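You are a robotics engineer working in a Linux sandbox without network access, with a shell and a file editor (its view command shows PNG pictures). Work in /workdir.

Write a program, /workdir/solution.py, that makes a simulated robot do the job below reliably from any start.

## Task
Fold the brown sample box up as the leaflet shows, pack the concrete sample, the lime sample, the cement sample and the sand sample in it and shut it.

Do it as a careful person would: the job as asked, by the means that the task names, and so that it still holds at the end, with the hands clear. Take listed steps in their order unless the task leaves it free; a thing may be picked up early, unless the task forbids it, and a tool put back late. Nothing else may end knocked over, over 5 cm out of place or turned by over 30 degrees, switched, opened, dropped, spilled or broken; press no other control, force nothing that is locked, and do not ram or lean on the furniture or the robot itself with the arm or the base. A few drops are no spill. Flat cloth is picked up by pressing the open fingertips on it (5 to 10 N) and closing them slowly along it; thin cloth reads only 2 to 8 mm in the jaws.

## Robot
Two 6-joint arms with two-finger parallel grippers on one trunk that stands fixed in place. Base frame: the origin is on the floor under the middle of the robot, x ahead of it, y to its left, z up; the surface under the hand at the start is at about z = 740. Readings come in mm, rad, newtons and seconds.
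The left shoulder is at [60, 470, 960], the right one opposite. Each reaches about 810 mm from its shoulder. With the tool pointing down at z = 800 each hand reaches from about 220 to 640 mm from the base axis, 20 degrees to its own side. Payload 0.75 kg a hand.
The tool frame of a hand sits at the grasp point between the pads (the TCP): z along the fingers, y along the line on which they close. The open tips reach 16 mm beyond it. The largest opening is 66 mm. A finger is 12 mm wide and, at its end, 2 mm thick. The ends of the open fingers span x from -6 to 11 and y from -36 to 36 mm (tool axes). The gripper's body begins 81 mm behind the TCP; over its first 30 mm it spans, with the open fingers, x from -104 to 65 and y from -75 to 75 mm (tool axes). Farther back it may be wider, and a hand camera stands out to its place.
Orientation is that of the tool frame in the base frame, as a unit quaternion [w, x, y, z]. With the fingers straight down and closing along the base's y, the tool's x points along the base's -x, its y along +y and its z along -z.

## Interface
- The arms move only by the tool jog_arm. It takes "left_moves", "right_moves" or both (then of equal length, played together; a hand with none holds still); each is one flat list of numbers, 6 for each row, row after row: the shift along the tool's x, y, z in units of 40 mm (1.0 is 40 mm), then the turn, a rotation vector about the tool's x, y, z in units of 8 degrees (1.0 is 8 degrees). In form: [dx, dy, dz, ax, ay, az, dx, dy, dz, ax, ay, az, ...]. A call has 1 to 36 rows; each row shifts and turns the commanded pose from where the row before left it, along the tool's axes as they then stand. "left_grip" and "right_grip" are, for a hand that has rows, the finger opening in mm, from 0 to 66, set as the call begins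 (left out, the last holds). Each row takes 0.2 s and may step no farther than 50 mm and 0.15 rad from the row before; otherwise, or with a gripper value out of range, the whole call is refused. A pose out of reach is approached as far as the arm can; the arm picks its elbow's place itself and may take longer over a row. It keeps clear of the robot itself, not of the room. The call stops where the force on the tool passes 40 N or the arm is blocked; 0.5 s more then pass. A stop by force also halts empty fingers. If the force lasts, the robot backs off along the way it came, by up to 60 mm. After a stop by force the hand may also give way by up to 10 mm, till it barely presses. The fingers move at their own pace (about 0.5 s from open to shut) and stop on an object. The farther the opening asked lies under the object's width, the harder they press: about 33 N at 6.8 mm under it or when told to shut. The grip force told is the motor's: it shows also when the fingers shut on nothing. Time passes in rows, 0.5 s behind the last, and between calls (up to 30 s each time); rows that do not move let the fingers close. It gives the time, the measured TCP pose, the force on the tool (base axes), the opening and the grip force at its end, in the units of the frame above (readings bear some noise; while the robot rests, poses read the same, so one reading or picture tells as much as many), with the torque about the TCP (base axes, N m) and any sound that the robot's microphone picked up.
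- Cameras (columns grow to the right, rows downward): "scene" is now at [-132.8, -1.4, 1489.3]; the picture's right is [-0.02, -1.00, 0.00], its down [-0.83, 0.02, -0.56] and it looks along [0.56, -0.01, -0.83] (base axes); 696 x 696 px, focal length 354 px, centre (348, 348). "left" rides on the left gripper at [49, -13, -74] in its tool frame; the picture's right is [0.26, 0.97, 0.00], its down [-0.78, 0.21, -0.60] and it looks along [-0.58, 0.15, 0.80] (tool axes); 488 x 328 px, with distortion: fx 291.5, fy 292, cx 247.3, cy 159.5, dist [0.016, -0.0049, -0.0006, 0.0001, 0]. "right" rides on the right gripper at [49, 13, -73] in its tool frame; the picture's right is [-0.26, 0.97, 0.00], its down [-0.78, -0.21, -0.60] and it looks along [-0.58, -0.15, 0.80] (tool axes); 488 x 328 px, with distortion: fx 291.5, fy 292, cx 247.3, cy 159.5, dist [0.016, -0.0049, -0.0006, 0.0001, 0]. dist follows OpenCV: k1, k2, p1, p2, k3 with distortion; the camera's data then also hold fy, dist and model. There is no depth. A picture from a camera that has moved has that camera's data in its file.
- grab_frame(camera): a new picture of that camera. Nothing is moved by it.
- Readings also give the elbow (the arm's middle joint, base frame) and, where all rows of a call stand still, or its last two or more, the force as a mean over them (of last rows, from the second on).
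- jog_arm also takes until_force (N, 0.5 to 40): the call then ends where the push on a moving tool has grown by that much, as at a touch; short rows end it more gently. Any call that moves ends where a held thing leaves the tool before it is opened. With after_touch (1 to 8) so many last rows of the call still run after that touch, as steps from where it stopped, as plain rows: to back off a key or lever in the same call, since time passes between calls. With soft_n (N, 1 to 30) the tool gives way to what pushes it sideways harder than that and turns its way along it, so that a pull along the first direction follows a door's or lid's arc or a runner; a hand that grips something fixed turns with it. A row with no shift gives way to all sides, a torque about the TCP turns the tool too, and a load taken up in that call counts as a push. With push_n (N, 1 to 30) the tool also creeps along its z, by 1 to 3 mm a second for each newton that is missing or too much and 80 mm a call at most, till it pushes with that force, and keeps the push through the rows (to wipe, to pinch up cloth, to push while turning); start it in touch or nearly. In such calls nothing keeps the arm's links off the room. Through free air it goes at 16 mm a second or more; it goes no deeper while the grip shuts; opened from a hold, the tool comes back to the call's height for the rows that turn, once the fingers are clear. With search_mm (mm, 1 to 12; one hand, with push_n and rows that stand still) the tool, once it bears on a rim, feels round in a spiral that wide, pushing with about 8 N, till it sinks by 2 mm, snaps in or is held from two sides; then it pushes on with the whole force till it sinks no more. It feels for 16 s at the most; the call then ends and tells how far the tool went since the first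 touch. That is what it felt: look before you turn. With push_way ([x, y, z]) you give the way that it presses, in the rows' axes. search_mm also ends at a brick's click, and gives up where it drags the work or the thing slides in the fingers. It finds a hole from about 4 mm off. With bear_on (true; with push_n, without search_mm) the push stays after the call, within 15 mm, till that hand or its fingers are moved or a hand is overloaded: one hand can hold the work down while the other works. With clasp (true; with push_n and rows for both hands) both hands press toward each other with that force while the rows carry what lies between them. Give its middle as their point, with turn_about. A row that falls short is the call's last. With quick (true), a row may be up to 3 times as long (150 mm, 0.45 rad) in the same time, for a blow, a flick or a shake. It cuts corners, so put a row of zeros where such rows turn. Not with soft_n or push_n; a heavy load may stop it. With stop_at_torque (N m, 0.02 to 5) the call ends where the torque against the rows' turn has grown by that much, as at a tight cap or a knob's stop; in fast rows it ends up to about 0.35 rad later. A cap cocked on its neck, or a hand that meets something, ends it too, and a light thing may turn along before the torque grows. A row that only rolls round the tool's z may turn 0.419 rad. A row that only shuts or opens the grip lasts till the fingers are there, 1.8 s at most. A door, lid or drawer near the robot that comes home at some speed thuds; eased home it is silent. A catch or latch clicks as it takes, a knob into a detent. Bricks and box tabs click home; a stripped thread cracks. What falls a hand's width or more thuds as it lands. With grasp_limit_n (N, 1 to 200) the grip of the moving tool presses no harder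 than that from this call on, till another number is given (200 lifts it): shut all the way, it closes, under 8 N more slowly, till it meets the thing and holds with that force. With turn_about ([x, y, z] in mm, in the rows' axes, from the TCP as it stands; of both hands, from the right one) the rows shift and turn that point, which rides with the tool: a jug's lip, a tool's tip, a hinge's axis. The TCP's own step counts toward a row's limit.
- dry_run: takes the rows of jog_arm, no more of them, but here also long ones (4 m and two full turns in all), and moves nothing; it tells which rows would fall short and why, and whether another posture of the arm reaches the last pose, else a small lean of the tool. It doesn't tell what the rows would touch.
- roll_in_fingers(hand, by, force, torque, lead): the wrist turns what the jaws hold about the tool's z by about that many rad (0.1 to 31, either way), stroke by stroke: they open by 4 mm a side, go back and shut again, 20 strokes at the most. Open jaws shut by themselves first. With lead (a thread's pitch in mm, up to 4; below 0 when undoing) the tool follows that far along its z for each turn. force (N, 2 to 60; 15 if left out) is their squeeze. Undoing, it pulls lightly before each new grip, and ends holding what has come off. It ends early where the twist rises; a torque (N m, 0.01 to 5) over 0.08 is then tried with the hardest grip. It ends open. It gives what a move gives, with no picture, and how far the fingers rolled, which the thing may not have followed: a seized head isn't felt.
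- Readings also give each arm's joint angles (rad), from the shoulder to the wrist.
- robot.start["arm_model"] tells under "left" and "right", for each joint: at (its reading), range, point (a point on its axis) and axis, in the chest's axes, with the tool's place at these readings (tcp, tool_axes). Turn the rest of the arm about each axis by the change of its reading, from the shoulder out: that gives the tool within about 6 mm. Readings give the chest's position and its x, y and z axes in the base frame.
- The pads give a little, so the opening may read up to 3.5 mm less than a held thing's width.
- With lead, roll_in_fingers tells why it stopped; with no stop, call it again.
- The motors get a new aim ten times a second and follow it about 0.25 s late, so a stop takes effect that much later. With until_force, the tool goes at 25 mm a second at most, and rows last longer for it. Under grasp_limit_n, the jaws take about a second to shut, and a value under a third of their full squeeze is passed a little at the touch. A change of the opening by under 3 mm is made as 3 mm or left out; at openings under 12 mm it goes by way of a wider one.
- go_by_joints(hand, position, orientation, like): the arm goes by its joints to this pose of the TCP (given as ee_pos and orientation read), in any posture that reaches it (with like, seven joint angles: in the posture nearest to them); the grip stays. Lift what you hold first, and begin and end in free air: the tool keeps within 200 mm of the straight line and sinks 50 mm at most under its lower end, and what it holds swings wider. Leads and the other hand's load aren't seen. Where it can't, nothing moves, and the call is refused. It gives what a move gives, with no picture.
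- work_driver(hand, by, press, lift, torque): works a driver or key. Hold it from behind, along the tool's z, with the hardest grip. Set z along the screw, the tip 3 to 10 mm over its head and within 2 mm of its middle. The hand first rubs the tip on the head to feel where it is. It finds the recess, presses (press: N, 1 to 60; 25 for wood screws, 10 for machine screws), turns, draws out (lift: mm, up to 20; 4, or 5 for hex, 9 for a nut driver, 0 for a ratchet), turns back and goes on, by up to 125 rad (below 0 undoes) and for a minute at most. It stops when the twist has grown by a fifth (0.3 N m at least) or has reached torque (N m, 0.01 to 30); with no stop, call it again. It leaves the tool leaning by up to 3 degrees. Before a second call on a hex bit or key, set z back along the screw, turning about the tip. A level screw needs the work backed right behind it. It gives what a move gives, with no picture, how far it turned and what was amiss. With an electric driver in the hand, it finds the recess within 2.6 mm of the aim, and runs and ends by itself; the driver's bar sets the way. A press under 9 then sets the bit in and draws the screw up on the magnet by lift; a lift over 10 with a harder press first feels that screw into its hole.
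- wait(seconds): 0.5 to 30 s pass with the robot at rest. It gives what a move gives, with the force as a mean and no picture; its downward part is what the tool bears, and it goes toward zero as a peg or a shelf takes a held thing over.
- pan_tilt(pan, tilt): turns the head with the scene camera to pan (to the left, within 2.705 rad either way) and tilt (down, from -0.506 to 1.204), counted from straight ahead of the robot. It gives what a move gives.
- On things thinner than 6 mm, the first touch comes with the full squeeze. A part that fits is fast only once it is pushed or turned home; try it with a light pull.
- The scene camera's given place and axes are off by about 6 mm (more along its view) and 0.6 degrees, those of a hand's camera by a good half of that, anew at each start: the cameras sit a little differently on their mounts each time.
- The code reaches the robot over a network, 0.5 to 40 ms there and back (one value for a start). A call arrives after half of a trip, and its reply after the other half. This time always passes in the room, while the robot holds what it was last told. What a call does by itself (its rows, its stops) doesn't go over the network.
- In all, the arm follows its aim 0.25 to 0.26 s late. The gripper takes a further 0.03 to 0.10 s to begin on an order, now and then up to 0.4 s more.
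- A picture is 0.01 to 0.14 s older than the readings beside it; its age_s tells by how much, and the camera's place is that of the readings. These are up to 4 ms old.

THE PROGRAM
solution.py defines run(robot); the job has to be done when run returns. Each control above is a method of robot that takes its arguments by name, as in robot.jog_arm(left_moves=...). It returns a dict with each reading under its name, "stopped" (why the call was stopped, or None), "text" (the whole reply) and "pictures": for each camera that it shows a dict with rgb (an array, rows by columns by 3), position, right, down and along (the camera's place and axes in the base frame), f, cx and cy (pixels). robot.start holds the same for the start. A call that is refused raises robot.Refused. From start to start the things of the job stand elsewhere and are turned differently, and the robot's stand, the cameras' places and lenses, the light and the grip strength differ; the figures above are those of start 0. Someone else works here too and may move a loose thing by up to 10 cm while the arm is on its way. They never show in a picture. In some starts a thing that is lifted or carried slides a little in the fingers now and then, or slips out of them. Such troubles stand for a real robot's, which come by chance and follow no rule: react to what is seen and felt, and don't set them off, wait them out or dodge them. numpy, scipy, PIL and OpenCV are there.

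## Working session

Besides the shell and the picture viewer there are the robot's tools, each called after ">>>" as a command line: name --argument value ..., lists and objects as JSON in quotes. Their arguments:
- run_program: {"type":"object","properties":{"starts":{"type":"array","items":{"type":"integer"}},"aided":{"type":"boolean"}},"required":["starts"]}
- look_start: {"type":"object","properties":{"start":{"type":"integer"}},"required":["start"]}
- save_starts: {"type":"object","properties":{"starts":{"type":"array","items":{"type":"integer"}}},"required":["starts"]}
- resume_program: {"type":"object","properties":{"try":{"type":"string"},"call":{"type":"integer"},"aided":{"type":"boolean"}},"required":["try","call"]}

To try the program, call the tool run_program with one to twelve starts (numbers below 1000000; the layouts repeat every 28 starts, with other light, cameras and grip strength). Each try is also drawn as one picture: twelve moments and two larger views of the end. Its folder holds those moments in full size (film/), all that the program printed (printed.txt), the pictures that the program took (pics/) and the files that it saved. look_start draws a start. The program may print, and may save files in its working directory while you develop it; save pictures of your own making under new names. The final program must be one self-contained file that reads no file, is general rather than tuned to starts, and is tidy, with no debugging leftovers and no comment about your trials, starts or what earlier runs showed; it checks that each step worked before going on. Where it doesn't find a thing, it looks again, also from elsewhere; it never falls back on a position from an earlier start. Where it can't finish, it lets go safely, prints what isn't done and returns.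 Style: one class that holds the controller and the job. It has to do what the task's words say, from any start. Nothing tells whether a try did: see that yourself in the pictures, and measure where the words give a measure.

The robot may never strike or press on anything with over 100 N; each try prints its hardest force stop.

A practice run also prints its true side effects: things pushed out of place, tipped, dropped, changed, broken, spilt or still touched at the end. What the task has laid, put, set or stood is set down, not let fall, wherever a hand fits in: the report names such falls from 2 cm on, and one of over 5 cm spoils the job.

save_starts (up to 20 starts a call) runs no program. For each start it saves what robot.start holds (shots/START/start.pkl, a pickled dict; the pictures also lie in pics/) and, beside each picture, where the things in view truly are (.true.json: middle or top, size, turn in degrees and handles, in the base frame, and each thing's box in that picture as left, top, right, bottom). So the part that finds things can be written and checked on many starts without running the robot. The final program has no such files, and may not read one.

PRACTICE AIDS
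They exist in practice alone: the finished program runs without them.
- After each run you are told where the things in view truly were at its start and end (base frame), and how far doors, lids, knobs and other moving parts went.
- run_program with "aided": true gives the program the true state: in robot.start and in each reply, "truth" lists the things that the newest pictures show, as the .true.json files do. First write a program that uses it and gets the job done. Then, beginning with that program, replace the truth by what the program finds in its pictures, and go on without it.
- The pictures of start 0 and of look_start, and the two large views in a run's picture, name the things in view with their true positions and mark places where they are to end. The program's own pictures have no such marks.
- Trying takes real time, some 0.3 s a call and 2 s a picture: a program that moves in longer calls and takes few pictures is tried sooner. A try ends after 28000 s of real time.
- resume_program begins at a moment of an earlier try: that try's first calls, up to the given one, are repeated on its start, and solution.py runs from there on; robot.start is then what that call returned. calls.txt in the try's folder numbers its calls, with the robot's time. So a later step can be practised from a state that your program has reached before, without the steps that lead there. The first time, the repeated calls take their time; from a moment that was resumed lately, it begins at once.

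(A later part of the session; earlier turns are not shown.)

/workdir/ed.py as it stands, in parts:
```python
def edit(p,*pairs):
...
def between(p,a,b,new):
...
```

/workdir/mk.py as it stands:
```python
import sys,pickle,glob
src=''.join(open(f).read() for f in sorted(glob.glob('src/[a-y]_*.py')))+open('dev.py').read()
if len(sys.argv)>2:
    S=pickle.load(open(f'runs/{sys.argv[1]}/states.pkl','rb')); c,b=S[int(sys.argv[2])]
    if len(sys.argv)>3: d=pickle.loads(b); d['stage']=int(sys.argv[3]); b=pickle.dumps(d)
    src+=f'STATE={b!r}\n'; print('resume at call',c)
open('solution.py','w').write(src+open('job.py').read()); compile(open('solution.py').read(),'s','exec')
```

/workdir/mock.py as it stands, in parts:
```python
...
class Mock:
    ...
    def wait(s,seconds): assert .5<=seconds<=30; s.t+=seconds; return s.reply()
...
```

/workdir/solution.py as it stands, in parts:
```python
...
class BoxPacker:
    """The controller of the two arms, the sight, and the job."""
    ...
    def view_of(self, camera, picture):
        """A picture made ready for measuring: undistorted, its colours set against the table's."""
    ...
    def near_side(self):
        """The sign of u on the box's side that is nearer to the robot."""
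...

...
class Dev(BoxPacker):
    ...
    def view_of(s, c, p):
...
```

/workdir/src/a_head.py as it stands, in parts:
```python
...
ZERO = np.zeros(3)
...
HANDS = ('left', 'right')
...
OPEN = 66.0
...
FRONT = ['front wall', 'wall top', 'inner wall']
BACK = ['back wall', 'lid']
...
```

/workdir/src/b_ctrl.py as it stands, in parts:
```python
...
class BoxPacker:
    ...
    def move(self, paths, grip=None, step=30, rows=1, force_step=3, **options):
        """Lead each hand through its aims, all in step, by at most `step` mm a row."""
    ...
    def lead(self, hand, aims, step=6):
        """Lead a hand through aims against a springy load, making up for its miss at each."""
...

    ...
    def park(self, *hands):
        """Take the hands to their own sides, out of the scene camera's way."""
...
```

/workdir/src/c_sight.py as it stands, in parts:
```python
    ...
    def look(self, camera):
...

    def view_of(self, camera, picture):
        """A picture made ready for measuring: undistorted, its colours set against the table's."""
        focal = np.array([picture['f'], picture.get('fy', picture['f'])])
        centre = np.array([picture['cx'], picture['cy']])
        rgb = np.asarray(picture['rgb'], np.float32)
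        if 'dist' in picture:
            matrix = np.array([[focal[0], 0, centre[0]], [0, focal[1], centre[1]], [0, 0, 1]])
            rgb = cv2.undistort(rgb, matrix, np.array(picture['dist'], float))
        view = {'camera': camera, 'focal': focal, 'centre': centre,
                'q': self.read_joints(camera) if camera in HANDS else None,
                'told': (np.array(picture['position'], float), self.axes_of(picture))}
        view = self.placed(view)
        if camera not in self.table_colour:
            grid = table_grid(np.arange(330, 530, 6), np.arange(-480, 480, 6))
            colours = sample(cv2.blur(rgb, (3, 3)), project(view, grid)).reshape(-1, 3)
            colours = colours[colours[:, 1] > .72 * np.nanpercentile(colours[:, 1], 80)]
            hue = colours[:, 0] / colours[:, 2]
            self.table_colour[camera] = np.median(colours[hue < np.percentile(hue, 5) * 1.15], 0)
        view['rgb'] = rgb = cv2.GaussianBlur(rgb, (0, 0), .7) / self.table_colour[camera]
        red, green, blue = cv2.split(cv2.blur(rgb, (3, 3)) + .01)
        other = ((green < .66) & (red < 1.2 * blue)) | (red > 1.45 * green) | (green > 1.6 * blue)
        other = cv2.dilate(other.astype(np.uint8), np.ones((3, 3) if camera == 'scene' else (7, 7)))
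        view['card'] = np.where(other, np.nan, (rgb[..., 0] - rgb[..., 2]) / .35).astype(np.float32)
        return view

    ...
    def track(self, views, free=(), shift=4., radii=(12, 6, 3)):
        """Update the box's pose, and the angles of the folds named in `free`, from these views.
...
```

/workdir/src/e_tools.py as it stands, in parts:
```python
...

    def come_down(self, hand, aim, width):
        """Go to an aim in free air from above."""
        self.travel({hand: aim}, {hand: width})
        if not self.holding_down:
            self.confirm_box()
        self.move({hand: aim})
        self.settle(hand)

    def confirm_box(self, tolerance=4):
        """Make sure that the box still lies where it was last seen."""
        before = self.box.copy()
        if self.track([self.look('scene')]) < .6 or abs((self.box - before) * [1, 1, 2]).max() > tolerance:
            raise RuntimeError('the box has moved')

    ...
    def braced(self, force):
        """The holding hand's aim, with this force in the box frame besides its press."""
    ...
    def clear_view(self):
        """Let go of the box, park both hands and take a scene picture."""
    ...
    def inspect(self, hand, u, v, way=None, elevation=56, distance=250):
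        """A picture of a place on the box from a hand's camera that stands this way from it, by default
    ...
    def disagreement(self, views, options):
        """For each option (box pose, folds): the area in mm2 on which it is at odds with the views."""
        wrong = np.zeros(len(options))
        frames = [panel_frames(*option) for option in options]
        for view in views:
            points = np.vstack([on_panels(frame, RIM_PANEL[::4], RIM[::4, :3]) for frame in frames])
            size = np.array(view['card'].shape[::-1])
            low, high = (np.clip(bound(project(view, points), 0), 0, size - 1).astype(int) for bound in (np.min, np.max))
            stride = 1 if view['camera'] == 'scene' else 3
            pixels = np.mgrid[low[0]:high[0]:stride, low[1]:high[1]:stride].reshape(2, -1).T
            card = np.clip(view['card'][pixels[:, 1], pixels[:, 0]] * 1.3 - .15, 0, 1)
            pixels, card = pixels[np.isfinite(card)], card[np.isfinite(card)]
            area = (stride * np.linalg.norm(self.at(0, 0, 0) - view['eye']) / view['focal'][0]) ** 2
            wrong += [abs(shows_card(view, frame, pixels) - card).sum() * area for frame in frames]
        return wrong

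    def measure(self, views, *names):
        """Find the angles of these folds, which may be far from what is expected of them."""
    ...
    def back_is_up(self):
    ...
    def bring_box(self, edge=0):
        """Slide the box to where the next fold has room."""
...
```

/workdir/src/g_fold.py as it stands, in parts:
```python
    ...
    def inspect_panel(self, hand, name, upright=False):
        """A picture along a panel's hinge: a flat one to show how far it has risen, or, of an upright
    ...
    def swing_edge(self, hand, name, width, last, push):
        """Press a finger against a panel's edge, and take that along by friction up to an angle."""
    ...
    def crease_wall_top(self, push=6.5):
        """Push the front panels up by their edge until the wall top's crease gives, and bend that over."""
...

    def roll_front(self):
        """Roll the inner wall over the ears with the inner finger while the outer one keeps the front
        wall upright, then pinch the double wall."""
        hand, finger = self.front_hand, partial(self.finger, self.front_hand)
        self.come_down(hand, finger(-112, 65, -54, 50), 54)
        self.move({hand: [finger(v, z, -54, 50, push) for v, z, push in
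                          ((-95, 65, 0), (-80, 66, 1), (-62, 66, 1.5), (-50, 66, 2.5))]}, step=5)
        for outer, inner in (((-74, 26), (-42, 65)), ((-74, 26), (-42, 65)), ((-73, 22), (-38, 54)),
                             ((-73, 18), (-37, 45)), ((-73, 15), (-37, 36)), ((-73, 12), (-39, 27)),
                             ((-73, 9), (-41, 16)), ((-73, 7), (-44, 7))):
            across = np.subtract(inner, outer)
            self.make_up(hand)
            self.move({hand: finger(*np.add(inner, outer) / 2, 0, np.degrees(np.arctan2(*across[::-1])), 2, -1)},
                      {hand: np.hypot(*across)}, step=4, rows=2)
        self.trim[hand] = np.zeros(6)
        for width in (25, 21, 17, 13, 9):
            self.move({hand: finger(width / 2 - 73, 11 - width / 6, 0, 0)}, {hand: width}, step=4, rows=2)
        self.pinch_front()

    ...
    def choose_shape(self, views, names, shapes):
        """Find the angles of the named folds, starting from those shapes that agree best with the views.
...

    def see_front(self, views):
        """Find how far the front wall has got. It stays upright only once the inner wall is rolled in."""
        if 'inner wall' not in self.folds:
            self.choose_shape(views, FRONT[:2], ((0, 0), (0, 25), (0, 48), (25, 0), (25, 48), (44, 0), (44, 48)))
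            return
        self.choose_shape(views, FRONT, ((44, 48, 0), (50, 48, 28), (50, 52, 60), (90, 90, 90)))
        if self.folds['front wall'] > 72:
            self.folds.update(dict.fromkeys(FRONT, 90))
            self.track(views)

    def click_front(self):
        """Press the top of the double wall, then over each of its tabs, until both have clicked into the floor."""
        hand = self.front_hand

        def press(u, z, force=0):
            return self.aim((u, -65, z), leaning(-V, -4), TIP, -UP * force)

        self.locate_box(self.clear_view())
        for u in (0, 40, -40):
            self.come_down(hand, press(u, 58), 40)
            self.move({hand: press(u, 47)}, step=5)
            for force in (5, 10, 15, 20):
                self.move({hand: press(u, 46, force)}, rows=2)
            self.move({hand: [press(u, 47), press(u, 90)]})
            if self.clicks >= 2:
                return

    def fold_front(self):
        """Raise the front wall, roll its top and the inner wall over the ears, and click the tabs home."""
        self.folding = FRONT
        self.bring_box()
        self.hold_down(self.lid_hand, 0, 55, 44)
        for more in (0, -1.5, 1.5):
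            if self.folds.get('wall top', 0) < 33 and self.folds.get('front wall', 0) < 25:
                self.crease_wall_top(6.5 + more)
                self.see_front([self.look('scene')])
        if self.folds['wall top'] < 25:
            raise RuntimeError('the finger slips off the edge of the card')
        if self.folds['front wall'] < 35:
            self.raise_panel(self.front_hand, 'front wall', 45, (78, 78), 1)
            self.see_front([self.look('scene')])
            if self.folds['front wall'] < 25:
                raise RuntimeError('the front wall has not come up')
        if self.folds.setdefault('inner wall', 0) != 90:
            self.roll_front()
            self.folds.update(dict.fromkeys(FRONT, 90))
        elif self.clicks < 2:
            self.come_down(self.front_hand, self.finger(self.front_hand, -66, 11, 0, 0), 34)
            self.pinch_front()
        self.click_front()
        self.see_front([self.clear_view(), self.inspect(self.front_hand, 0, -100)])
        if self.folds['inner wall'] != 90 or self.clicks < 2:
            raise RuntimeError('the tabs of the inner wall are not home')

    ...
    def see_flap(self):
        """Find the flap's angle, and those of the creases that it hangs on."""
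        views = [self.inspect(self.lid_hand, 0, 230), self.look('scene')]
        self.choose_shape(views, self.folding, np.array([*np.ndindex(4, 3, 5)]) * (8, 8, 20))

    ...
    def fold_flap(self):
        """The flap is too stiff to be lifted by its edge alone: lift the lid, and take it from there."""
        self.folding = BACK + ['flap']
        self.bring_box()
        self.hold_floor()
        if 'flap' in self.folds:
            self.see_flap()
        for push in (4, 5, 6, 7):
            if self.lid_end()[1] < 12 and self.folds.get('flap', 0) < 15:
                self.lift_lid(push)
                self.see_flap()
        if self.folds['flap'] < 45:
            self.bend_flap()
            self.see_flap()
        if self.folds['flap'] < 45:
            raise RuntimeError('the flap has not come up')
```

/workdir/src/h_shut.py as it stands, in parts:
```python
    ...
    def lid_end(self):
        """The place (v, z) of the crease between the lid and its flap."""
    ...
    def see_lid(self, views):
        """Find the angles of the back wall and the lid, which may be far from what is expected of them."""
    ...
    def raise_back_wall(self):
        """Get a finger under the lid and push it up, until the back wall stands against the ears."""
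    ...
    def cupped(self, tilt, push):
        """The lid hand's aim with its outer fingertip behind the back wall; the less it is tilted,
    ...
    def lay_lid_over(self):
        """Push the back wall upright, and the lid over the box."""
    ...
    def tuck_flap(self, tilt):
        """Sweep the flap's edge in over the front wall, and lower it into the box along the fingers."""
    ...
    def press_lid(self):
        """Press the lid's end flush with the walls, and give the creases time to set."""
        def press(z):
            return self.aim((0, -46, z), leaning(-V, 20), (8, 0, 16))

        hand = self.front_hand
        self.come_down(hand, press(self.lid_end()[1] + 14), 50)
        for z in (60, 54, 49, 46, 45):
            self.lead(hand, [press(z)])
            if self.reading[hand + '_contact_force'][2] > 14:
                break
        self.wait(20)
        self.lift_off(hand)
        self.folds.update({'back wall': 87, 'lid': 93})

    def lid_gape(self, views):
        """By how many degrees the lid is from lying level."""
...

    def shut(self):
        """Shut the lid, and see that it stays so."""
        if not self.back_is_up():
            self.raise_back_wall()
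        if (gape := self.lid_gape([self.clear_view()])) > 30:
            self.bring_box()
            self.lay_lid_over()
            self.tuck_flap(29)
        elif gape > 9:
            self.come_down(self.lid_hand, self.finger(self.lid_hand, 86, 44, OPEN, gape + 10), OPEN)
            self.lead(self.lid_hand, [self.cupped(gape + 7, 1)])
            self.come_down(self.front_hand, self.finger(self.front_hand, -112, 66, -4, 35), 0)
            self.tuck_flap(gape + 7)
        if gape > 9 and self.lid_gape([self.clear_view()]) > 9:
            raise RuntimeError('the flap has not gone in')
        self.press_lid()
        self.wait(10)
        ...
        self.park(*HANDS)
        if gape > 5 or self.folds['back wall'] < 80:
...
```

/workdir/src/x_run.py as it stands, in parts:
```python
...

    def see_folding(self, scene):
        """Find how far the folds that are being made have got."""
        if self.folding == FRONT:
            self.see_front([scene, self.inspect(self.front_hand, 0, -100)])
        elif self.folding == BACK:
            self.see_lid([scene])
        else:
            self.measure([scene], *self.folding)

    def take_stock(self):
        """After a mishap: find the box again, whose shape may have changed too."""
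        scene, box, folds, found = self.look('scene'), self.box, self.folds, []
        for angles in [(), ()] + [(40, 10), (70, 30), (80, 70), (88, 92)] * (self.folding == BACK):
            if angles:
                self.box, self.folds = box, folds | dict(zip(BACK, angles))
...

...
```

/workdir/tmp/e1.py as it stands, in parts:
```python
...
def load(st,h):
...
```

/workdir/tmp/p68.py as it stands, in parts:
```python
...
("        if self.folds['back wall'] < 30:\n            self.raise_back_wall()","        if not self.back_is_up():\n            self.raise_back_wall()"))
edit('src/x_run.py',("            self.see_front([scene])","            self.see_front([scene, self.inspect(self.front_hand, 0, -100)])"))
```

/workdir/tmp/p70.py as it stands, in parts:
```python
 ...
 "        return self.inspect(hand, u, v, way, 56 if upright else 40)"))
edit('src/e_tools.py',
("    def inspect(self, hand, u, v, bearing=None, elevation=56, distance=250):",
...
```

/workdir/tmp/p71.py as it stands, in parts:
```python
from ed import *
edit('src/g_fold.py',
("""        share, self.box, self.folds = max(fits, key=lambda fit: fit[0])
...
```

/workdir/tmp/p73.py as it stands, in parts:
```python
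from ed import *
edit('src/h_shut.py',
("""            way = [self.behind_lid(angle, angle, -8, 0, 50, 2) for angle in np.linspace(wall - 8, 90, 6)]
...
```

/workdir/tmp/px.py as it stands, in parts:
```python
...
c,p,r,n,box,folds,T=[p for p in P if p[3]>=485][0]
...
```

```bash
cd /workdir && cat > tmp/p74.py <<'E'
from ed import *
edit('src/c_sight.py',
("""        view['rgb'] = rgb = cv2.GaussianBlur(rgb, (0, 0), .7) / self.table_colour[camera]
""","""        rgb = cv2.GaussianBlur(rgb, (0, 0), .7)
        view['burnt'] = rgb.min(2) > 249
        # Where the light has filled red and green, only the lack of blue is left to tell card by.
        glare = np.clip((rgb[..., :2].min(2) - 247) / 5, 0, 1) * np.clip((250 - rgb[..., 2]) / 18, 0, .8)
        view['rgb'] = rgb = rgb / self.table_colour[camera]
"""),
("""        view['card'] = np.where(other, np.nan, (rgb[..., 0] - rgb[..., 2]) / .35).astype(np.float32)
""","""        card = (rgb[..., 0] - rgb[..., 2]) / .35
        view['card'] = np.where(other, np.nan, np.where(glare > 0, np.maximum(card, glare), card)).astype(np.float32)
"""))
edit('src/e_tools.py',
("""            pixels, card = pixels[np.isfinite(card)], card[np.isfinite(card)]
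""","""            known = np.isfinite(card) & ~view['burnt'][pixels[:, 1], pixels[:, 0]]
            pixels, card = pixels[known], card[known]
"""),
("""    def come_down(self, hand, aim, width):""","""    def come_down(self, hand, aim, width, tolerance=4):"""),
("""            self.confirm_box()
        self.move({hand: aim})""","""            self.confirm_box(tolerance)
        self.move({hand: aim})"""),
("""def confirm_box(self, tolerance=4):""","""def confirm_box(self, tolerance):"""))
between('src/g_fold.py','    def see_front(self, views):','    def click_front(self):','''    def see_front(self):
        """Find how far the front wall has got. It stays upright only once the inner wall is rolled in."""
        views = [self.inspect(self.front_hand, 0, -100), self.look('scene')]
        if 'inner wall' not in self.folds:
            self.choose_shape(views, FRONT[:2], ((0, 0), (0, 25), (0, 48), (25, 0), (25, 48), (44, 0), (44, 48)))
            return
        self.choose_shape(views, FRONT, ((44, 48, 0), (50, 48, 28), (50, 52, 60), (90, 90, 90)))
        if self.folds['front wall'] > 72:
            self.folds.update(dict.fromkeys(FRONT, 90))
            self.track(views)

''')
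edit('src/g_fold.py',
("""    def roll_front(self):""",'''    def bend_front_over(self):
        """Where the front wall's own crease has given first: raise the front panels as one against the
        ears, and bend their upper part over those."""
        hand = self.front_hand
        self.folds['front wall'] += self.folds.pop('wall top') / 2
        finger = self.swing_edge(hand, 'front wall', 91, 70, 6)
        self.move({hand: [finger(14, 74, 1.5), finger(2, 72, 2)]}, step=4)
        self.lead(hand, [finger(2 * c - 27 * s, 45 + 27 * c + 2 * s, 3.5 * c, -3.5 * s, 12)
                         for c, s in map(cos_sin, (0, 20, 40, 60, 75, 85))], 4)
        self.trim[hand] = np.zeros(6)
        self.move({hand: [finger(0, 72), finger(60, 65), finger(60, 110)], **self.braced(ZERO)}, step=12)

    def roll_front(self):'''),
("""            if self.folds.get('wall top', 0) < 33 and self.folds.get('front wall', 0) < 25:
                self.crease_wall_top(6.5 + more)
                self.see_front([self.look('scene')])
""","""            if self.folds.get('wall top', 0) < 33 and self.folds.get('front wall', 0) < 14:
                self.crease_wall_top(6.5 + more)
                self.see_front()
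        if self.folds['wall top'] < 33 and self.folds['front wall'] >= 14 and 'inner wall' not in self.folds:
            self.bend_front_over()
            self.see_front()
"""),
("""            self.see_front([self.look('scene')])
            if self.folds['front wall'] < 25:""","""            self.see_front()
            if self.folds['front wall'] < 25:"""),
("""        self.see_front([self.clear_view(), self.inspect(self.front_hand, 0, -100)])
""","""        self.see_front()
"""),
("""self.choose_shape(views, self.folding, np.array""","""self.choose_shape(views, BACK + ['flap'], np.array"""),
("""        if 'flap' in self.folds:
            self.see_flap()
""",""))
between('src/x_run.py','    def see_folding(self, scene):','    def take_stock(self):','''    def see_folding(self, scene):
        """Find how far the folds that are being made have got."""
        if self.folding == FRONT:
            self.see_front()
        elif self.folding == BACK:
            self.see_lid([scene])
        elif 'flap' in self.folding:
            self.see_flap()
        elif self.folding:
            name, = self.folding
            hand = self.lid_hand if name[0] == 'wing' else self.front_hand
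            self.measure([scene, self.inspect_panel(hand, name)], name)

''')
edit('src/h_shut.py',("press(self.lid_end()[1] + 14), 50)","press(self.lid_end()[1] + 14), 50, 9)"))
between('src/h_shut.py','    def shut(self):',None,'''    def tuck_flap_again(self, gape):
        """Take the lid as it lies, with the flap's edge caught on the front wall, and tuck that in."""
        self.come_down(self.front_hand, self.finger(self.front_hand, -112, 66, -4, 35), 0, 9)
        self.come_down(self.lid_hand, self.finger(self.lid_hand, 86, 44, OPEN, gape + 10), OPEN, 9)
        self.lead(self.lid_hand, [self.cupped(gape + 7, 1)])
        self.tuck_flap(gape + 7)

    def shut(self):
        """Shut the lid, and see that it stays so."""
        if not self.back_is_up():
            self.raise_back_wall()
        if (gape := self.lid_gape([self.clear_view()])) > 30:
            self.bring_box()
            self.lay_lid_over()
            self.tuck_flap(29)
            gape = self.lid_gape([self.clear_view()])
        if gape < 13:
            self.press_lid()
            self.wait(10)
            gape = self.lid_gape([self.clear_view(), self.inspect(self.lid_hand, 0, 20, elevation=35)])
            self.park(*HANDS)
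            if gape < 5 and self.folds['back wall'] > 80:
                return
        if 9 < gape <= 30:
            self.tuck_flap_again(gape)
        raise RuntimeError('the lid has not stayed shut')

''')
E
cat ed.py; PYTHONPATH=. python3 tmp/p74.py; tail -5 src/h_shut.py; python3 mk.py && python3 tmp/px.py
```

```text
def edit(p,*pairs):
    p='/workdir/'+p; s=open(p).read()
    for a,b in pairs:
        if a not in s: print('MISSING',p,a[:80]); continue
        s=s.replace(a,b)
    open(p,'w').write(s)
def between(p,a,b,new):
    p='/workdir/'+p; s=open(p).read(); i=s.index(a); j=s.index(b,i) if b else len(s)
    open(p,'w').write(s[:i]+new+s[j:])
                return
        if 9 < gape <= 30:
            self.tuck_flap_again(gape)
        raise RuntimeError('the lid has not stayed shut')

(275, 85) [254. 255. 239.]
(200, 110) [255. 246. 198.]
(200, 60) [253. 206. 164.]
(70, 80) [163. 129. 104.]
(235, 12) [175. 136. 109.]
(330, 120) [254. 254. 254.]
(295, 115) [216. 198. 192.]
(400, 20) [254. 247. 190.]
[15576. 15569. 15572. 15542. 15546. 15706. 16308. 17022. 17376. 17397. 17397.]
[8625. 8488. 8470. 8476. 8479. 8482. 8487. 8600. 8709. 8889. 9069.]
```

View /workdir/tmp/m.png

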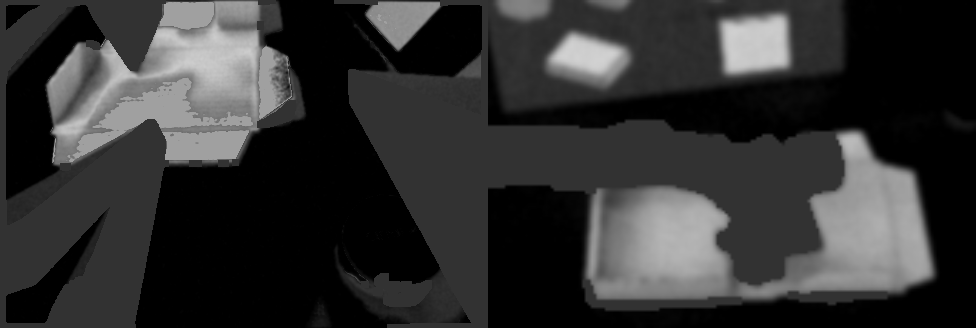

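```bash
cd /workdir && cat > tmp/t3.py <<'E'
"""offline: measure on saved hand pictures of sides and wings"""
import pickle,cv2,numpy as np,sys,time
G={}; exec(open('/workdir/solution.py').read(),G); globals().update({k:v for k,v in G.items() if not k.startswith('__')})
for run in sys.argv[1:]:
    S=pickle.load(open(f'runs/{run}/states.pkl','rb')); P=pickle.load(open(f'runs/{run}/pics.pkl','rb')); o=[]
    for stage,kind,far in ((1,'side',-1),(2,'side',1),(6,'wing',-1),(7,'wing',1)):
        if stage not in S: continue
        s=BoxPacker.__new__(BoxPacker); s.__dict__.update(pickle.loads(S[stage][1])); name=(kind,-far*s.near_side())
        tn=('left ' if name[1]<0 else 'right ')+('side' if kind=='side' else 'lid wing')
        Q=[p for p in P if S[stage][0]<p[3]<=S.get(stage+1,[9999])[0]]
        for i,p in enumerate(Q):
            if p[0]=='scene' or p[5].get(name,0) not in (15,83,90): continue
            q=Q[i+1] if p[5][name]==15 else Q[i-1]
            if q[0]!='scene': continue
            vs=[]
            for x in (p,q): s.reading=x[2]; vs.append(s.view_of(x[0],x[1]))
            s.box=p[4]; s.folds=dict(p[5]); s.measure(vs,name); t=p[6][tn]['now']
            o.append(f'{kind[0]}{far:+d}:{s.folds[name]:.0f}/{t:.0f}'+'!!'*(abs(s.folds[name]-t)>8))
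    print(run,*o)
E
for n in 6 12 3 8 9 11 13 14; do python3 tmp/t3.py 070_start$n & done; wait
```

```text
Traceback (most recent call last):
  File "/workdir/tmp/t3.py", line 18, in <module>
    o.append(f'{kind[0]}{far:+d}:{s.folds[name]:.0f}/{t:.0f}'+'!!'*(abs(s.folds[name]-t)>8))
                                                              ~~~~^^~~~~~~~~~~~~~~~~~~~~~~~
TypeError: can't multiply sequence by non-int of type 'numpy.bool'
Traceback (most recent call last):
  File "/workdir/tmp/t3.py", line 18, in <module>
    o.append(f'{kind[0]}{far:+d}:{s.folds[name]:.0f}/{t:.0f}'+'!!'*(abs(s.folds[name]-t)>8))
                                                              ~~~~^^~~~~~~~~~~~~~~~~~~~~~~~
TypeError: can't multiply sequence by non-int of type 'numpy.bool'
Traceback (most recent call last):
  File "/workdir/tmp/t3.py", line 18, in <module>
    o.append(f'{kind[0]}{far:+d}:{s.folds[name]:.0f}/{t:.0f}'+'!!'*(abs(s.folds[name]-t)>8))
                                                              ~~~~^^~~~~~~~~~~~~~~~~~~~~~~~
TypeError: can't multiply sequence by non-int of type 'numpy.bool'
Traceback (most recent call last):
  File "/workdir/tmp/t3.py", line 18, in <module>
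    o.append(f'{kind[0]}{far:+d}:{s.folds[name]:.0f}/{t:.0f}'+'!!'*(abs(s.folds[name]-t)>8))
                                                              ~~~~^^~~~~~~~~~~~~~~~~~~~~~~~
TypeError: can't multiply sequence by non-int of type 'numpy.bool'
Traceback (most recent call last):
  File "/workdir/tmp/t3.py", line 18, in <module>
    o.append(f'{kind[0]}{far:+d}:{s.folds[name]:.0f}/{t:.0f}'+'!!'*(abs(s.folds[name]-t)>8))
                                                              ~~~~^^~~~~~~~~~~~~~~~~~~~~~~~
TypeError: can't multiply sequence by non-int of type 'numpy.bool'
Traceback (most recent call last):
  File "/workdir/tmp/t3.py", line 18, in <module>
    o.append(f'{kind[0]}{far:+d}:{s.folds[name]:.0f}/{t:.0f}'+'!!'*(abs(s.folds[name]-t)>8))
                                                              ~~~~^^~~~~~~~~~~~~~~~~~~~~~~~
TypeError: can't multiply sequence by non-int of type 'numpy.bool'
Traceback (most recent call last):
  File "/workdir/tmp/t3.py", line 18, in <module>
    o.append(f'{kind[0]}{far:+d}:{s.folds[name]:.0f}/{t:.0f}'+'!!'*(abs(s.folds[name]-t)>8))
                                                              ~~~~^^~~~~~~~~~~~~~~~~~~~~~~~
TypeError: can't multiply sequence by non-int of type 'numpy.bool'
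Traceback (most recent call last):
  File "/workdir/tmp/t3.py", line 18, in <module>
    o.append(f'{kind[0]}{far:+d}:{s.folds[name]:.0f}/{t:.0f}'+'!!'*(abs(s.folds[name]-t)>8))
                                                              ~~~~^^~~~~~~~~~~~~~~~~~~~~~~~
TypeError: can't multiply sequence by non-int of type 'numpy.bool'
```

```bash
cd /workdir && sed -i "s/'!!'\*(abs(s.folds\[name\]-t)>8)/'!!'*int(abs(s.folds[name]-t)>8)/" tmp/t3.py; nproc; for n in 6 12 3 8 9 11 13 14; do python3 tmp/t3.py 070_start$n 2>&1 | tail -1 & done; wait
```

```text
2
070_start3 s-1:17/19 s-1:86/83 s+1:18/21 s+1:87/84 w-1:14/18 w-1:108/100 w+1:17/16 w+1:105/101
070_start9 s-1:0/1 s-1:37/37 s-1:84/83 s+1:22/21 s+1:85/85
070_start8 s-1:18/17 s-1:83/83 s+1:19/20 s+1:86/87 w-1:23/24 w-1:108/99!! w+1:26/24 w+1:102/101
070_start13 s-1:30/33 s-1:83/83 s+1:16/18 s+1:84/81 w-1:37/35 w-1:108/100!! w+1:27/28 w+1:103/100
070_start12 s-1:3/7 s-1:36/33 s-1:86/84 s+1:17/18 s+1:87/86 w-1:20/21 w-1:108/100 w+1:26/27 w+1:102/99
070_start6 s-1:19/17 s-1:84/84 s+1:21/19 s+1:85/84 w-1:28/26 w-1:108/100!! w+1:19/27 w+1:18/23 w+1:17/22 w+1:15/21
070_start14 s-1:1/5 s-1:33/33 s-1:86/86 s+1:15/16 s+1:88/84 w-1:15/16 w-1:108/100 w+1:24/28 w+1:100/98
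070_start11 s-1:14/18 s-1:19/22 s-1:85/84 s+1:17/19 s+1:85/83 w-1:20/18 w-1:108/100 w+1:18/26 w+1:102/100
```

```bash
cd /workdir && python3 mk.py 070_start9 5 && tail -3 solution.py | cut -c1-100
```

```text
resume at call 357
def run(robot):
    s=Dev(robot); s.split=()
    s.go([f for _,f in s.steps()])
```

>>> resume_program --try "070_start9" --call 357 --aided true

```text
start 9: the program ran to its end; ended at 1022 s after 217 calls; force stops 1, the hardest at 40 N; side effects: parcel is still touched; parcel inner is still touched; picture: runs/071_start9/film.png
truly, at the start (base frame, mm): brown sample box middle [432.0, 173.0, 741.0], turned -8.0 degrees; concrete sample middle [396.0, -290.0, 754.0], turned 147.0 degrees; brown sample box inside top [432.0, 175.0, 743.0], turned -8.0 degrees; lime sample middle [327.0, 555.0, 756.0], turned -99.0 degrees; cement sample middle [358.0, -118.0, 756.0], turned 172.0 degrees; sand sample middle [332.0, 440.0, 756.0], turned -50.0 degrees; brown sample box inner wall middle [413.0, 32.0, 741.0], turned to 0.0 degrees (shut 90.0, open 0.0); brown sample box wall top middle [416.0, 56.0, 741.0], turned to -0.0 degrees (shut 90.0, open 0.0); brown sample box lid middle [455.0, 353.0, 741.0], turned to 0.0 degrees (shut 90.0, open 0.0); brown sample box front wall middle [419.0, 81.0, 741.0], turned to -0.0 degrees (shut 90.0, open 0.0); brown sample box left front ear middle [307.0, 93.0, 741.0], turned to -0.0 degrees (shut 90.0, open 0.0); brown sample box left lid wing middle [353.0, 369.0, 741.0], turned to 0.0 degrees (shut 90.0, open 0.0); brown sample box lid flap middle [466.0, 436.0, 741.0], turned to 0.0 degrees (shut 90.0, open 0.0); brown sample box back wall middle [444.0, 265.0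, 741.0], turned to -0.0 degrees (shut 90.0, open 0.0); brown sample box left back ear middle [332.0, 280.0, 741.0], turned to 0.0 degrees (shut 90.0, open 0.0); brown sample box right lid wing middle [558.0, 342.0, 741.0], turned to 0.0 degrees (shut 90.0, open 0.0)
truly, at the end (base frame, mm): brown sample box middle [308.0, -452.0, 948.0], turned 0.0 degrees; brown sample box inside top [308.0, -450.0, 948.0], turned 0.0 degrees; lime sample middle [327.0, 555.0, 756.0], turned -99.0 degrees; sand sample middle [580.0, 498.0, 756.0], turned -19.0 degrees; brown sample box front wall middle [308.0, -505.0, 1002.0], turned to 88.3 degrees (shut 90.0, open 0.0); brown sample box inner wall middle [308.0, -490.0, 1002.0], turned to 113.9 degrees (shut 90.0, open 0.0); brown sample box wall top middle [308.0, -491.0, 1022.0], turned to 42.8 degrees (shut 90.0, open 0.0); brown sample box right front ear middle [373.0, -501.0, 1001.0], turned to 89.4 degrees (shut 90.0, open 0.0); brown sample box left front ear middle [243.0, -501.0, 1000.0], turned to 89.4 degrees (shut 90.0, open 0.0); brown sample box right side middle [400.0, -442.0, 967.0], turned to 88.8 degrees (shut 90.0, open 0.0); brown sample box left side middle [216.0, -441.0, 966.0], turned to 88.8 degrees (shut 90.0, open 0.0); brown sample box right back ear middle [376.0, -383.0, 934.0], turned to 90.8 degrees (shut 90.0, open 0.0); brown sample box left back ear middle [241.0, -383.0, 934.0], turned to 91.9 degrees (shut 90.0, open 0.0); brown sample box back wall middle [308.0, -369.0, 906.0], turned to 10.9 degrees (shut 90.0, open 0.0); brown sample box lid middle [309.0, -286.0, 878.0], turned to 0.2 degrees (shut 90.0, open 0.0); brown sample box right lid wing middle [412.0, -284.0, 878.0], turned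 to 0.4 degrees (shut 90.0, open 0.0)
truly, parts that move: brown sample box inner wall turns from 90 (shut) to 0 (open) degrees: 0 at the start, 0 to 127.6 on the way, 113.9 at the end; brown sample box wall top turns from 90 (shut) to 0 (open) degrees: -0 at the start, -0 to 59.7 on the way, 42.8 at the end; brown sample box lid turns from 90 (shut) to 0 (open) degrees: 0 at the start, -0.5 to 5.9 on the way, 0.2 at the end; brown sample box front wall turns from 90 (shut) to 0 (open) degrees: -0 at the start, -0 to 98.3 on the way, 88.3 at the end; brown sample box left front ear turns from 90 (shut) to 0 (open) degrees: -0 at the start, -11 to 150 on the way, 89.4 at the end; brown sample box left lid wing turns from 90 (shut) to 0 (open) degrees: 0 at the start, 0 to 0.5 on the way, 0.5 at the end; brown sample box lid flap turns from 90 (shut) to 0 (open) degrees: 0 at the start, 0 to 0.3 on the way, 0.2 at the end; brown sample box back wall turns from 90 (shut) to 0 (open) degrees: -0 at the start, -0.1 to 30.8 on the way, 10.9 at the end
```

```bash
cd /workdir && cut -c1-190 runs/071_start9/log.txt | head -150
```

```text
=== stage 5 after call 357
[714] lift_off r(-2,-49,27)e(-3,2,-1)w0 box(408,-63,0.0,t0) 
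track ['scene'] 0.99 [407.5 -62.5   0.2]  
track ['scene'] 1.01 [407.5 -62.5   0.2]  
[729] bear_down l(2,54,6)e(2,-1,3)w0F(-3,2,30) 
track ['scene'] 0.98 [407.9 -62.9   0.1]  
[736] crease_wall_top r(-1,-167,0)e(-1,0,1)F(-1,-1,14) 
[738] crease_wall_top r(-3,-159,0)e(-3,3,1)F(-6,-17,6) l(1,55,5)e(2,-1,3)w0F(-2,7,29) 
[742] crease_wall_top r(-8,-132,39)e(-8,20,2)F(3,-3,-5) box(409,-63,0.0,t0) iw=11 wt=12 fw=28 
[745] crease_wall_top r(-4,-123,42)e(-4,7,2)F(-7,-6,2) l(1,55,5)e(2,-1,2)w0F(-3,4,29) wt=11 fw=36 
[746] lead r(-1,-123,42)e(-1,2,0)F(-6,-6,0) iw=9 wt=10 fw=37 
[747] lead r(1,-118,44)e(1,-1,1)F(-6,-7,2) fw=42 
[748] lead r(1,-111,43)e(1,0,0)F(-4,-7,2) iw=8 wt=9 fw=46 
[748] lead r(1,-110,43)e(1,0,0)F(-1,-3,2) 
[750] crease_wall_top r(-1,-149,78)e(-1,1,-2) l(2,55,6)e(3,-1,3)w0F(-7,5,29) iw=1 wt=1 fw=20 
track ['right', 'scene'] 0.99 [408.1 -62.8  -0. ] front wall=21 wall top=-0 
track ['right', 'scene'] 0.99 [408.3 -62.8   0.1] front wall=16 wall top=10 
track ['right', 'scene'] 0.99 [408.3 -62.8   0.1] front wall=19 wall top=3 
[764] swing_edge r(2,-162,17)e(2,1,0) 
[766] swing_edge r(-2,-149,17)e(-2,5,-1)F(-5,-4,2) l(2,54,5)e(2,-1,2)w0F(0,3,28) 
[772] swing_edge r(-2,-99,69)e(-2,1,-2)F(-5,-6,1) box(409,-64,0.0,t0) iw=6 wt=7 fw=64 
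[774] bend_front_over r(-1,-68,74)e(-1,5,2)F(-4,-7,2) fw=87 FE+=89 FE-=89 
[775] lead r(-6,-67,69)e(-6,7,-3)F(7,4,-3) iw=4 wt=5 fw=90 FE-=90 FE+=90 
[776] lead r(-3,-65,72)e(-3,0,1)F(-6,-7,2) wt=6 
[778] lead r(4,-62,66)e(4,-6,-1)F(-6,-9,4) iw=6 wt=9 fw=93 FE+=108 FE-=107 
[779] lead r(5,-51,63)e(5,-2,2)F(-7,-8,8) iw=11 wt=21 fw=97 FE+=144 FE-=128 S+=79 S-=75 
[780] lead r(5,-45,58)e(5,1,4)F(-3,-4,10) wt=37 fw=98 FE+=142 S+=77 S-=73 
[780] lead r(4,-45,53)e(4,-1,3)F(3,3,12) wt=57 fw=94 FE+=115 FE-=117 S-=77 
[784] bend_front_over r(-3,-131,107)e(-3,0,-3) l(2,54,5)e(3,-1,2)w0F(-4,2,29) iw=2 wt=26 fw=53 FE-=85 FE+=83 
track ['right', 'scene'] 0.99 [410.4 -62.1   0.4] front wall=44 wall top=39 
track ['right', 'scene'] 0.99 [407.7 -62.2  -0.2] front wall=45 wall top=37 
track ['right', 'scene'] 0.75 [407.5 -62.3  -0.3] front wall=55 wall top=6 
[798] roll_front r(0,-46,71)e(0,4,5)w54F(-4,-4,4) wt=36 iw=4 fw=92 FE+=100 FE-=99 
[799] roll_front r(0,-58,46)e(0,0,1)w51F(-6,-5,6) wt=42 iw=8 FE+=101 FE-=101 S+=78 S-=78 
[800] roll_front r(0,-58,45)e(0,0,0)w51F(0,-2,5) wt=43 
[801] roll_front r(1,-56,41)e(1,0,3)w47F(-4,-6,3) wt=53 iw=13 FE+=106 FE-=106 S+=79 S-=79 
[802] roll_front r(2,-53,36)e(2,2,5)w44F(-8,-9,14) box(409,-63,0.0,t0) wt=43 iw=42 
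[804] roll_front r(4,-51,35)e(4,4,10)w41F(-8,-10,24) box(410,-63,0.0,t0) wt=40 iw=54 FE+=104 FE-=104 S+=81 S-=81 
[805] roll_front r(9,-60,50)e(0,0,0)w40 box(411,-62,0.0,t0) wt=36 iw=66 fw=89 FE+=92 FE-=92 stopped in row 2 (right hand): the force on the tool passed its limit at 40 N (the readings are fr
TROUBLE roll_front < fold_front RuntimeError('stopped in row 2 (right hand): the force on the tool passed its limit at 40 N (the readings are from after the stop); the commanded pose is now 
[806] let_go l(0,54,10)e(-2,0,-4)w0 box(412,-60,1.0,t0) wt=41 fw=86 FE+=89 FE-=89 S-=82 S+=82 
[808] let_go l(-1,81,125)e(-2,0,-5)w0 
[810] let_go r(5,-57,39)e(-2,-1,-1)w47 box(410,-59,1.0,t0) iw=62 fw=79 FE+=88 FE-=88 
[812] let_go r(4,-75,129)e(-3,0,-1)w47 box(408,-47,0.0,t0) iw=41 wt=27 fw=53 FE+=83 FE-=85 
track ['scene'] 0.77 [407.5 -46.    0.2]  
track ['scene'] 0.78 [407.5 -45.7   0.2]  
track ['right', 'scene'] 0.98 [408.1 -45.9   0.3] front wall=47 wall top=47 inner wall=27 
track ['right', 'scene'] 0.96 [408.5 -46.    0.5] front wall=46 wall top=51 inner wall=61 
track ['right', 'scene'] 0.81 [408.6 -46.    0.5] front wall=91 wall top=90 inner wall=90 
track ['scene'] 0.98 [407.5 -45.9   0.2]  
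track ['scene'] 0.99 [407.5 -45.9   0.2]  
track ['scene'] 1.00 [407.3 -45.9   0.2]  
[834] slide_box l(-4,193,14)e(-4,3,-6)w0 r(-5,-15,10)e(-5,-5,-10)w0 
[836] slide_box l(1,192,5)e(1,2,1)w0 r(0,-11,4)e(0,-1,0)w0 
[837] slide_box l(1,192,5)e(1,2,2)w0F(2,0,15) r(0,-11,3)e(0,-1,-1)w0F(1,2,7) 
[839] slide_box l(-8,169,5)e(-1,-2,1)w0F(-2,7,12) r(-8,-38,2)e(-1,-9,-2)w0F(5,7,3) box(402,-69,1.0,t0) fw=52 
track ['scene'] 1.04 [401.  -68.1   0.4]  box(402,-70,1.0,t0) 
[840] lift_off l(-2,193,20)e(-2,2,-9)w0 r(-5,-20,17)e(-4,-5,-12)w0 box(401,-70,0.0,t0) 
track ['scene'] 0.98 [400.5 -69.5   0.5]  
track ['scene'] 0.99 [400.7 -69.5   0.5]  
[854] bear_down l(3,55,6)e(3,0,3)w0F(2,-3,25) box(402,-70,0.0,t0) 
track ['scene'] 0.99 [400.6 -69.5   0.4]  
[864] roll_front r(-3,-45,68)e(-3,5,2)w54F(-4,-3,4) wt=30 iw=46 fw=76 FE-=87 FE+=87 
[865] roll_front r(-1,-60,44)e(-1,-2,-2)w50F(-4,-5,4) wt=32 iw=50 
[866] roll_front r(1,-59,44)e(1,-1,-2)w50F(-6,-5,4) fw=78 
[867] roll_front r(1,-54,38)e(1,1,0)w48F(1,-2,-3) wt=34 iw=52 fw=87 FE+=89 FE-=89 
[868] roll_front r(0,-54,33)e(0,1,1)w44F(1,-1,-1) wt=40 iw=60 
[869] roll_front r(0,-53,28)e(0,2,2)w42F(-3,-3,4) wt=43 iw=71 
[870] roll_front r(1,-54,23)e(1,2,3)w37F(-4,-3,7) wt=44 iw=81 fw=90 FE+=92 FE-=92 S+=83 S-=83 
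[872] roll_front r(1,-56,12)e(1,1,0)w32F(1,0,-1) box(402,-70,1.0,t0) iw=98 fw=88 wt=46 FE+=89 FE-=89 S+=85 S-=85 
[875] roll_front r(1,-57,13)e(1,2,6)w28F(-8,-7,4) box(402,-69,1.0,t0) iw=104 wt=44 S+=86 
[878] roll_front r(0,-58,9)e(0,3,2)w26 iw=109 S+=87 S-=87 
[879] roll_front r(0,-60,8)e(0,2,0)w20 iw=117 fw=90 
[880] roll_front r(0,-62,8)e(0,2,-1)w19 iw=120 wt=48 
[881] roll_front r(-1,-64,7)e(-1,3,-2)w14 iw=122 fw=90 wt=50 
[883] roll_front r(-3,-65,7)e(-3,3,-3)w8 box(402,-69,0.0,t0) wt=58 
[884] pinch_front r(-5,-64,10)e(-5,5,-1)w16 iw=119 wt=52 
[886] pinch_front r(-5,-65,10)e(-5,3,-1)w8 box(401,-69,0.0,t0) wt=59 
[888] pinch_front r(-5,-63,9)e(-5,5,-2)w15 wt=52 
[890] pinch_front r(-5,-66,10)e(-5,3,-1)w8 box(401,-70,0.0,t1) wt=59 bw=1 
[891] pinch_front r(-5,-63,9)e(-5,5,-2)w15 box(401,-70,0.0,t0) wt=52 
[894] pinch_front r(-5,-66,11)e(-5,2,0)w8 box(401,-70,0.0,t1) wt=60 
[895] pinch_front r(-5,-64,9)e(-5,4,-2)w15 box(401,-70,0.0,t0) iw=118 wt=52 
[897] pinch_front r(-5,-66,11)e(-5,3,0)w8 box(401,-70,0.0,t1) iw=120 wt=60 
[898] pinch_front r(-5,-64,9)e(-5,5,-2)w16 box(401,-70,0.0,t0) iw=118 wt=53 
[900] pinch_front r(-6,-66,10)e(-6,3,-1)w8 box(401,-70,0.0,t1) iw=120 wt=59 
[902] pinch_front r(-5,-67,9)e(-5,2,-2)w9 box(401,-70,0.0,t0) 
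[903] pinch_front r(-5,-66,9)e(-5,2,-2)w9 
[904] pinch_front r(-5,-66,9)e(-5,3,-2)w9 
[905] pinch_front r(-4,-66,9)e(-4,3,-2)w25 fw=90 iw=114 wt=52 
[907] pinch_front r(0,-68,78)e(0,1,-2)w24 iw=72 wt=34 fw=53 FE+=84 FE-=85 S+=85 S-=84 
[909] lift_off l(1,56,24)e(-1,2,-4)w0 box(401,-71,0.0,t0) bw=0 
track ['scene'] 0.81 [398.9 -69.7  -0.1]  
track ['scene'] 0.85 [398.9 -69.7  -0.1]  
come_down iw=81 wt=36 fw=52 FE-=86 
settle box(402,-70,0.0,t0) iw=79 fw=53 
settle iw=73 wt=34 FE-=85 
[923] click_front r(3,-65,51)e(3,0,4)w40 box(403,-69,1.0,t0) iw=81 wt=35 
[924] click_front r(2,-64,49)e(2,1,3)w40F(3,3,9) iw=83 FE-=87 S-=86 S+=86 
[925] click_front r(2,-65,48)e(2,0,2)w40F(1,-1,14) iw=85 FE+=85 S-=87 
[926] click_front r(0,-65,45)e(0,0,-1)w40F(4,4,17) box(402,-71,1.0,t0) iw=88 wt=36 fw=54 FE-=88 FE+=88 S-=90 S+=90 
[926] click_front r(0,-65,45)e(0,0,-1)w40F(3,3,24) 
[929] click_front r(0,-64,89)e(0,1,-1)w40 box(399,-73,0.0,t0) iw=72 wt=33 fw=53 FE-=85 FE+=84 S-=84 S+=85 
track ['scene'] 0.83 [397.3 -72.    0.1]  
come_down iw=80 wt=36 FE-=86 
settle box(400,-73,1.0,t0) 
settle iw=76 wt=35 FE-=85 
[934] click_front r(39,-63,50)e(-1,2,3)w40 iw=82 FE-=86 S-=86 
[935] click_front r(39,-61,48)e(-1,4,2)w40F(8,8,9) iw=85 FE+=86 fw=55 S+=88 FE-=87 S-=88 
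[936] click_front r(37,-64,44)e(-3,1,-2)w40F(-3,-3,14) box(398,-76,1.0,t0) iw=88 FE+=88 wt=36 fw=56 S+=90 S-=90 
[937] click_front r(37,-63,45)e(-3,2,-1)w40F(0,1,19) 
[938] click_front r(37,-63,45)e(-3,2,-1)w41F(3,2,23) 
[940] click_front r(38,-65,86)e(-2,0,-4)w40 box(398,-78,0.0,t0) iw=72 FE+=84 wt=33 fw=53 S+=85 FE-=85 S-=84 
track ['scene'] 0.90 [395.9 -76.7  -0.1]  
TROUBLE confirm_box < come_down < click_front < fold_front RuntimeError('the box has moved')
track ['scene'] 0.81 [395.3 -76.8  -0.2]  
track ['right', 'scene'] 1.00 [396.7 -76.8   0.2] front wall=48 wall top=47 inner wall=58 
track ['right', 'scene'] 1.00 [396.8 -76.8   0.2] front wall=46 wall top=56 inner wall=38 
track ['right', 'scene'] 0.95 [396.8 -76.8   0.2] front wall=48 wall top=51 inner wall=3 
track ['scene'] 1.00 [395.7 -76.9  -0.1]  
track ['scene'] 1.00 [395.7 -76.8  -0.1]  
track ['scene'] 1.00 [395.9 -76.8  -0. ]  
[965] bear_down l(1,55,5)e(1,0,3)w0F(-3,2,28) 
track ['scene'] 0.99 [395.7 -76.8  -0.1]  
[974] roll_front r(-1,-48,67)e(-1,2,1)w54F(-4,-5,4) fw=66 FE+=85 S+=84 
[975] roll_front r(1,-61,43)e(1,-3,-2)w50F(-5,-6,4) fw=75 FE+=87 FE-=87 
[976] roll_front r(0,-59,43)e(0,-1,-2)w50F(3,-2,-3) fw=79 
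[977] roll_front r(-1,-56,39)e(-1,-1,1)w48F(1,-3,-4) fw=82 FE-=88 FE+=88 
[978] roll_front r(1,-55,33)e(1,0,1)w45F(0,-4,0) fw=85 
[979] roll_front r(1,-54,27)e(1,1,2)w40F(-3,-7,6) wt=35 iw=79 fw=90 FE+=92 FE-=92 
[980] roll_front r(1,-55,22)e(1,1,3)w36F(-5,-7,7) wt=38 iw=90 
[981] roll_front r(3,-55,18)e(3,2,6)w32F(-6,-10,14) iw=101 
[983] roll_front r(0,-57,3)e(0,1,-4)w28F(-3,-6,0) iw=106 fw=89 wt=42 FE+=89 FE-=89 S+=85 S-=85 
[986] roll_front r(0,-59,3)e(0,2,-4)w23 iw=115 wt=40 
[986] roll_front r(-2,-60,2)e(-2,2,-6)w23 box(397,-78,-1.0,t0) 
[987] roll_front r(-3,-62,2)e(-3,3,-6)w21 box(396,-79,-1.0,t0) fw=90 iw=120 wt=37 
[989] roll_front r(-4,-62,3)e(-4,5,-6)w21 box(395,-79,-1.0,t0) iw=123 wt=35 
[990] roll_front r(-5,-63,3)e(-5,6,-6)w21 box(394,-80,-2.0,t0) S-=86 S+=86 
[991] pinch_front r(-7,-63,5)e(-7,6,-6)w20 box(393,-81,-2.0,t2) iw=126 bw=2 
[993] pinch_front r(-6,-63,11)e(-6,6,0)w21 box(394,-81,-2.0,t4) iw=123 bw=4 
[994] pinch_front r(-8,-64,4)e(-8,5,-7)w20 box(393,-81,-2.0,t2) iw=126 bw=2 
[996] pinch_front r(-6,-63,11)e(-6,5,0)w20 box(393,-81,-2.0,t4) iw=124 bw=4 
[997] pinch_front r(-7,-64,4)e(-7,5,-7)w20 box(393,-81,-2.0,t2) iw=126 bw=2 
[999] pinch_front r(-6,-63,11)e(-6,5,0)w20 box(393,-81,-2.0,t4) iw=124 bw=4 S-=87 S+=87 
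[1000] pinch_front r(-6,-64,5)e(-6,5,-6)w20 box(393,-81,-2.0,t2) iw=127 wt=34 bw=2 
[1003] pinch_front r(-6,-63,11)e(-6,5,0)w20 box(393,-81,-2.0,t4) iw=125 bw=4 
[1004] pinch_front r(-6,-65,5)e(-6,4,-6)w20 box(393,-81,-2.0,t2) iw=128 bw=2 
[1006] pinch_front r(-6,-64,10)e(-6,4,-1)w20 box(393,-81,-2.0,t4) iw=125 bw=4 
[1007] pinch_front r(-6,-64,6)e(-6,4,-5)w20 box(393,-81,-2.0,t2) bw=2 
[1008] pinch_front r(-6,-64,6)e(-6,5,-5)w20 
```

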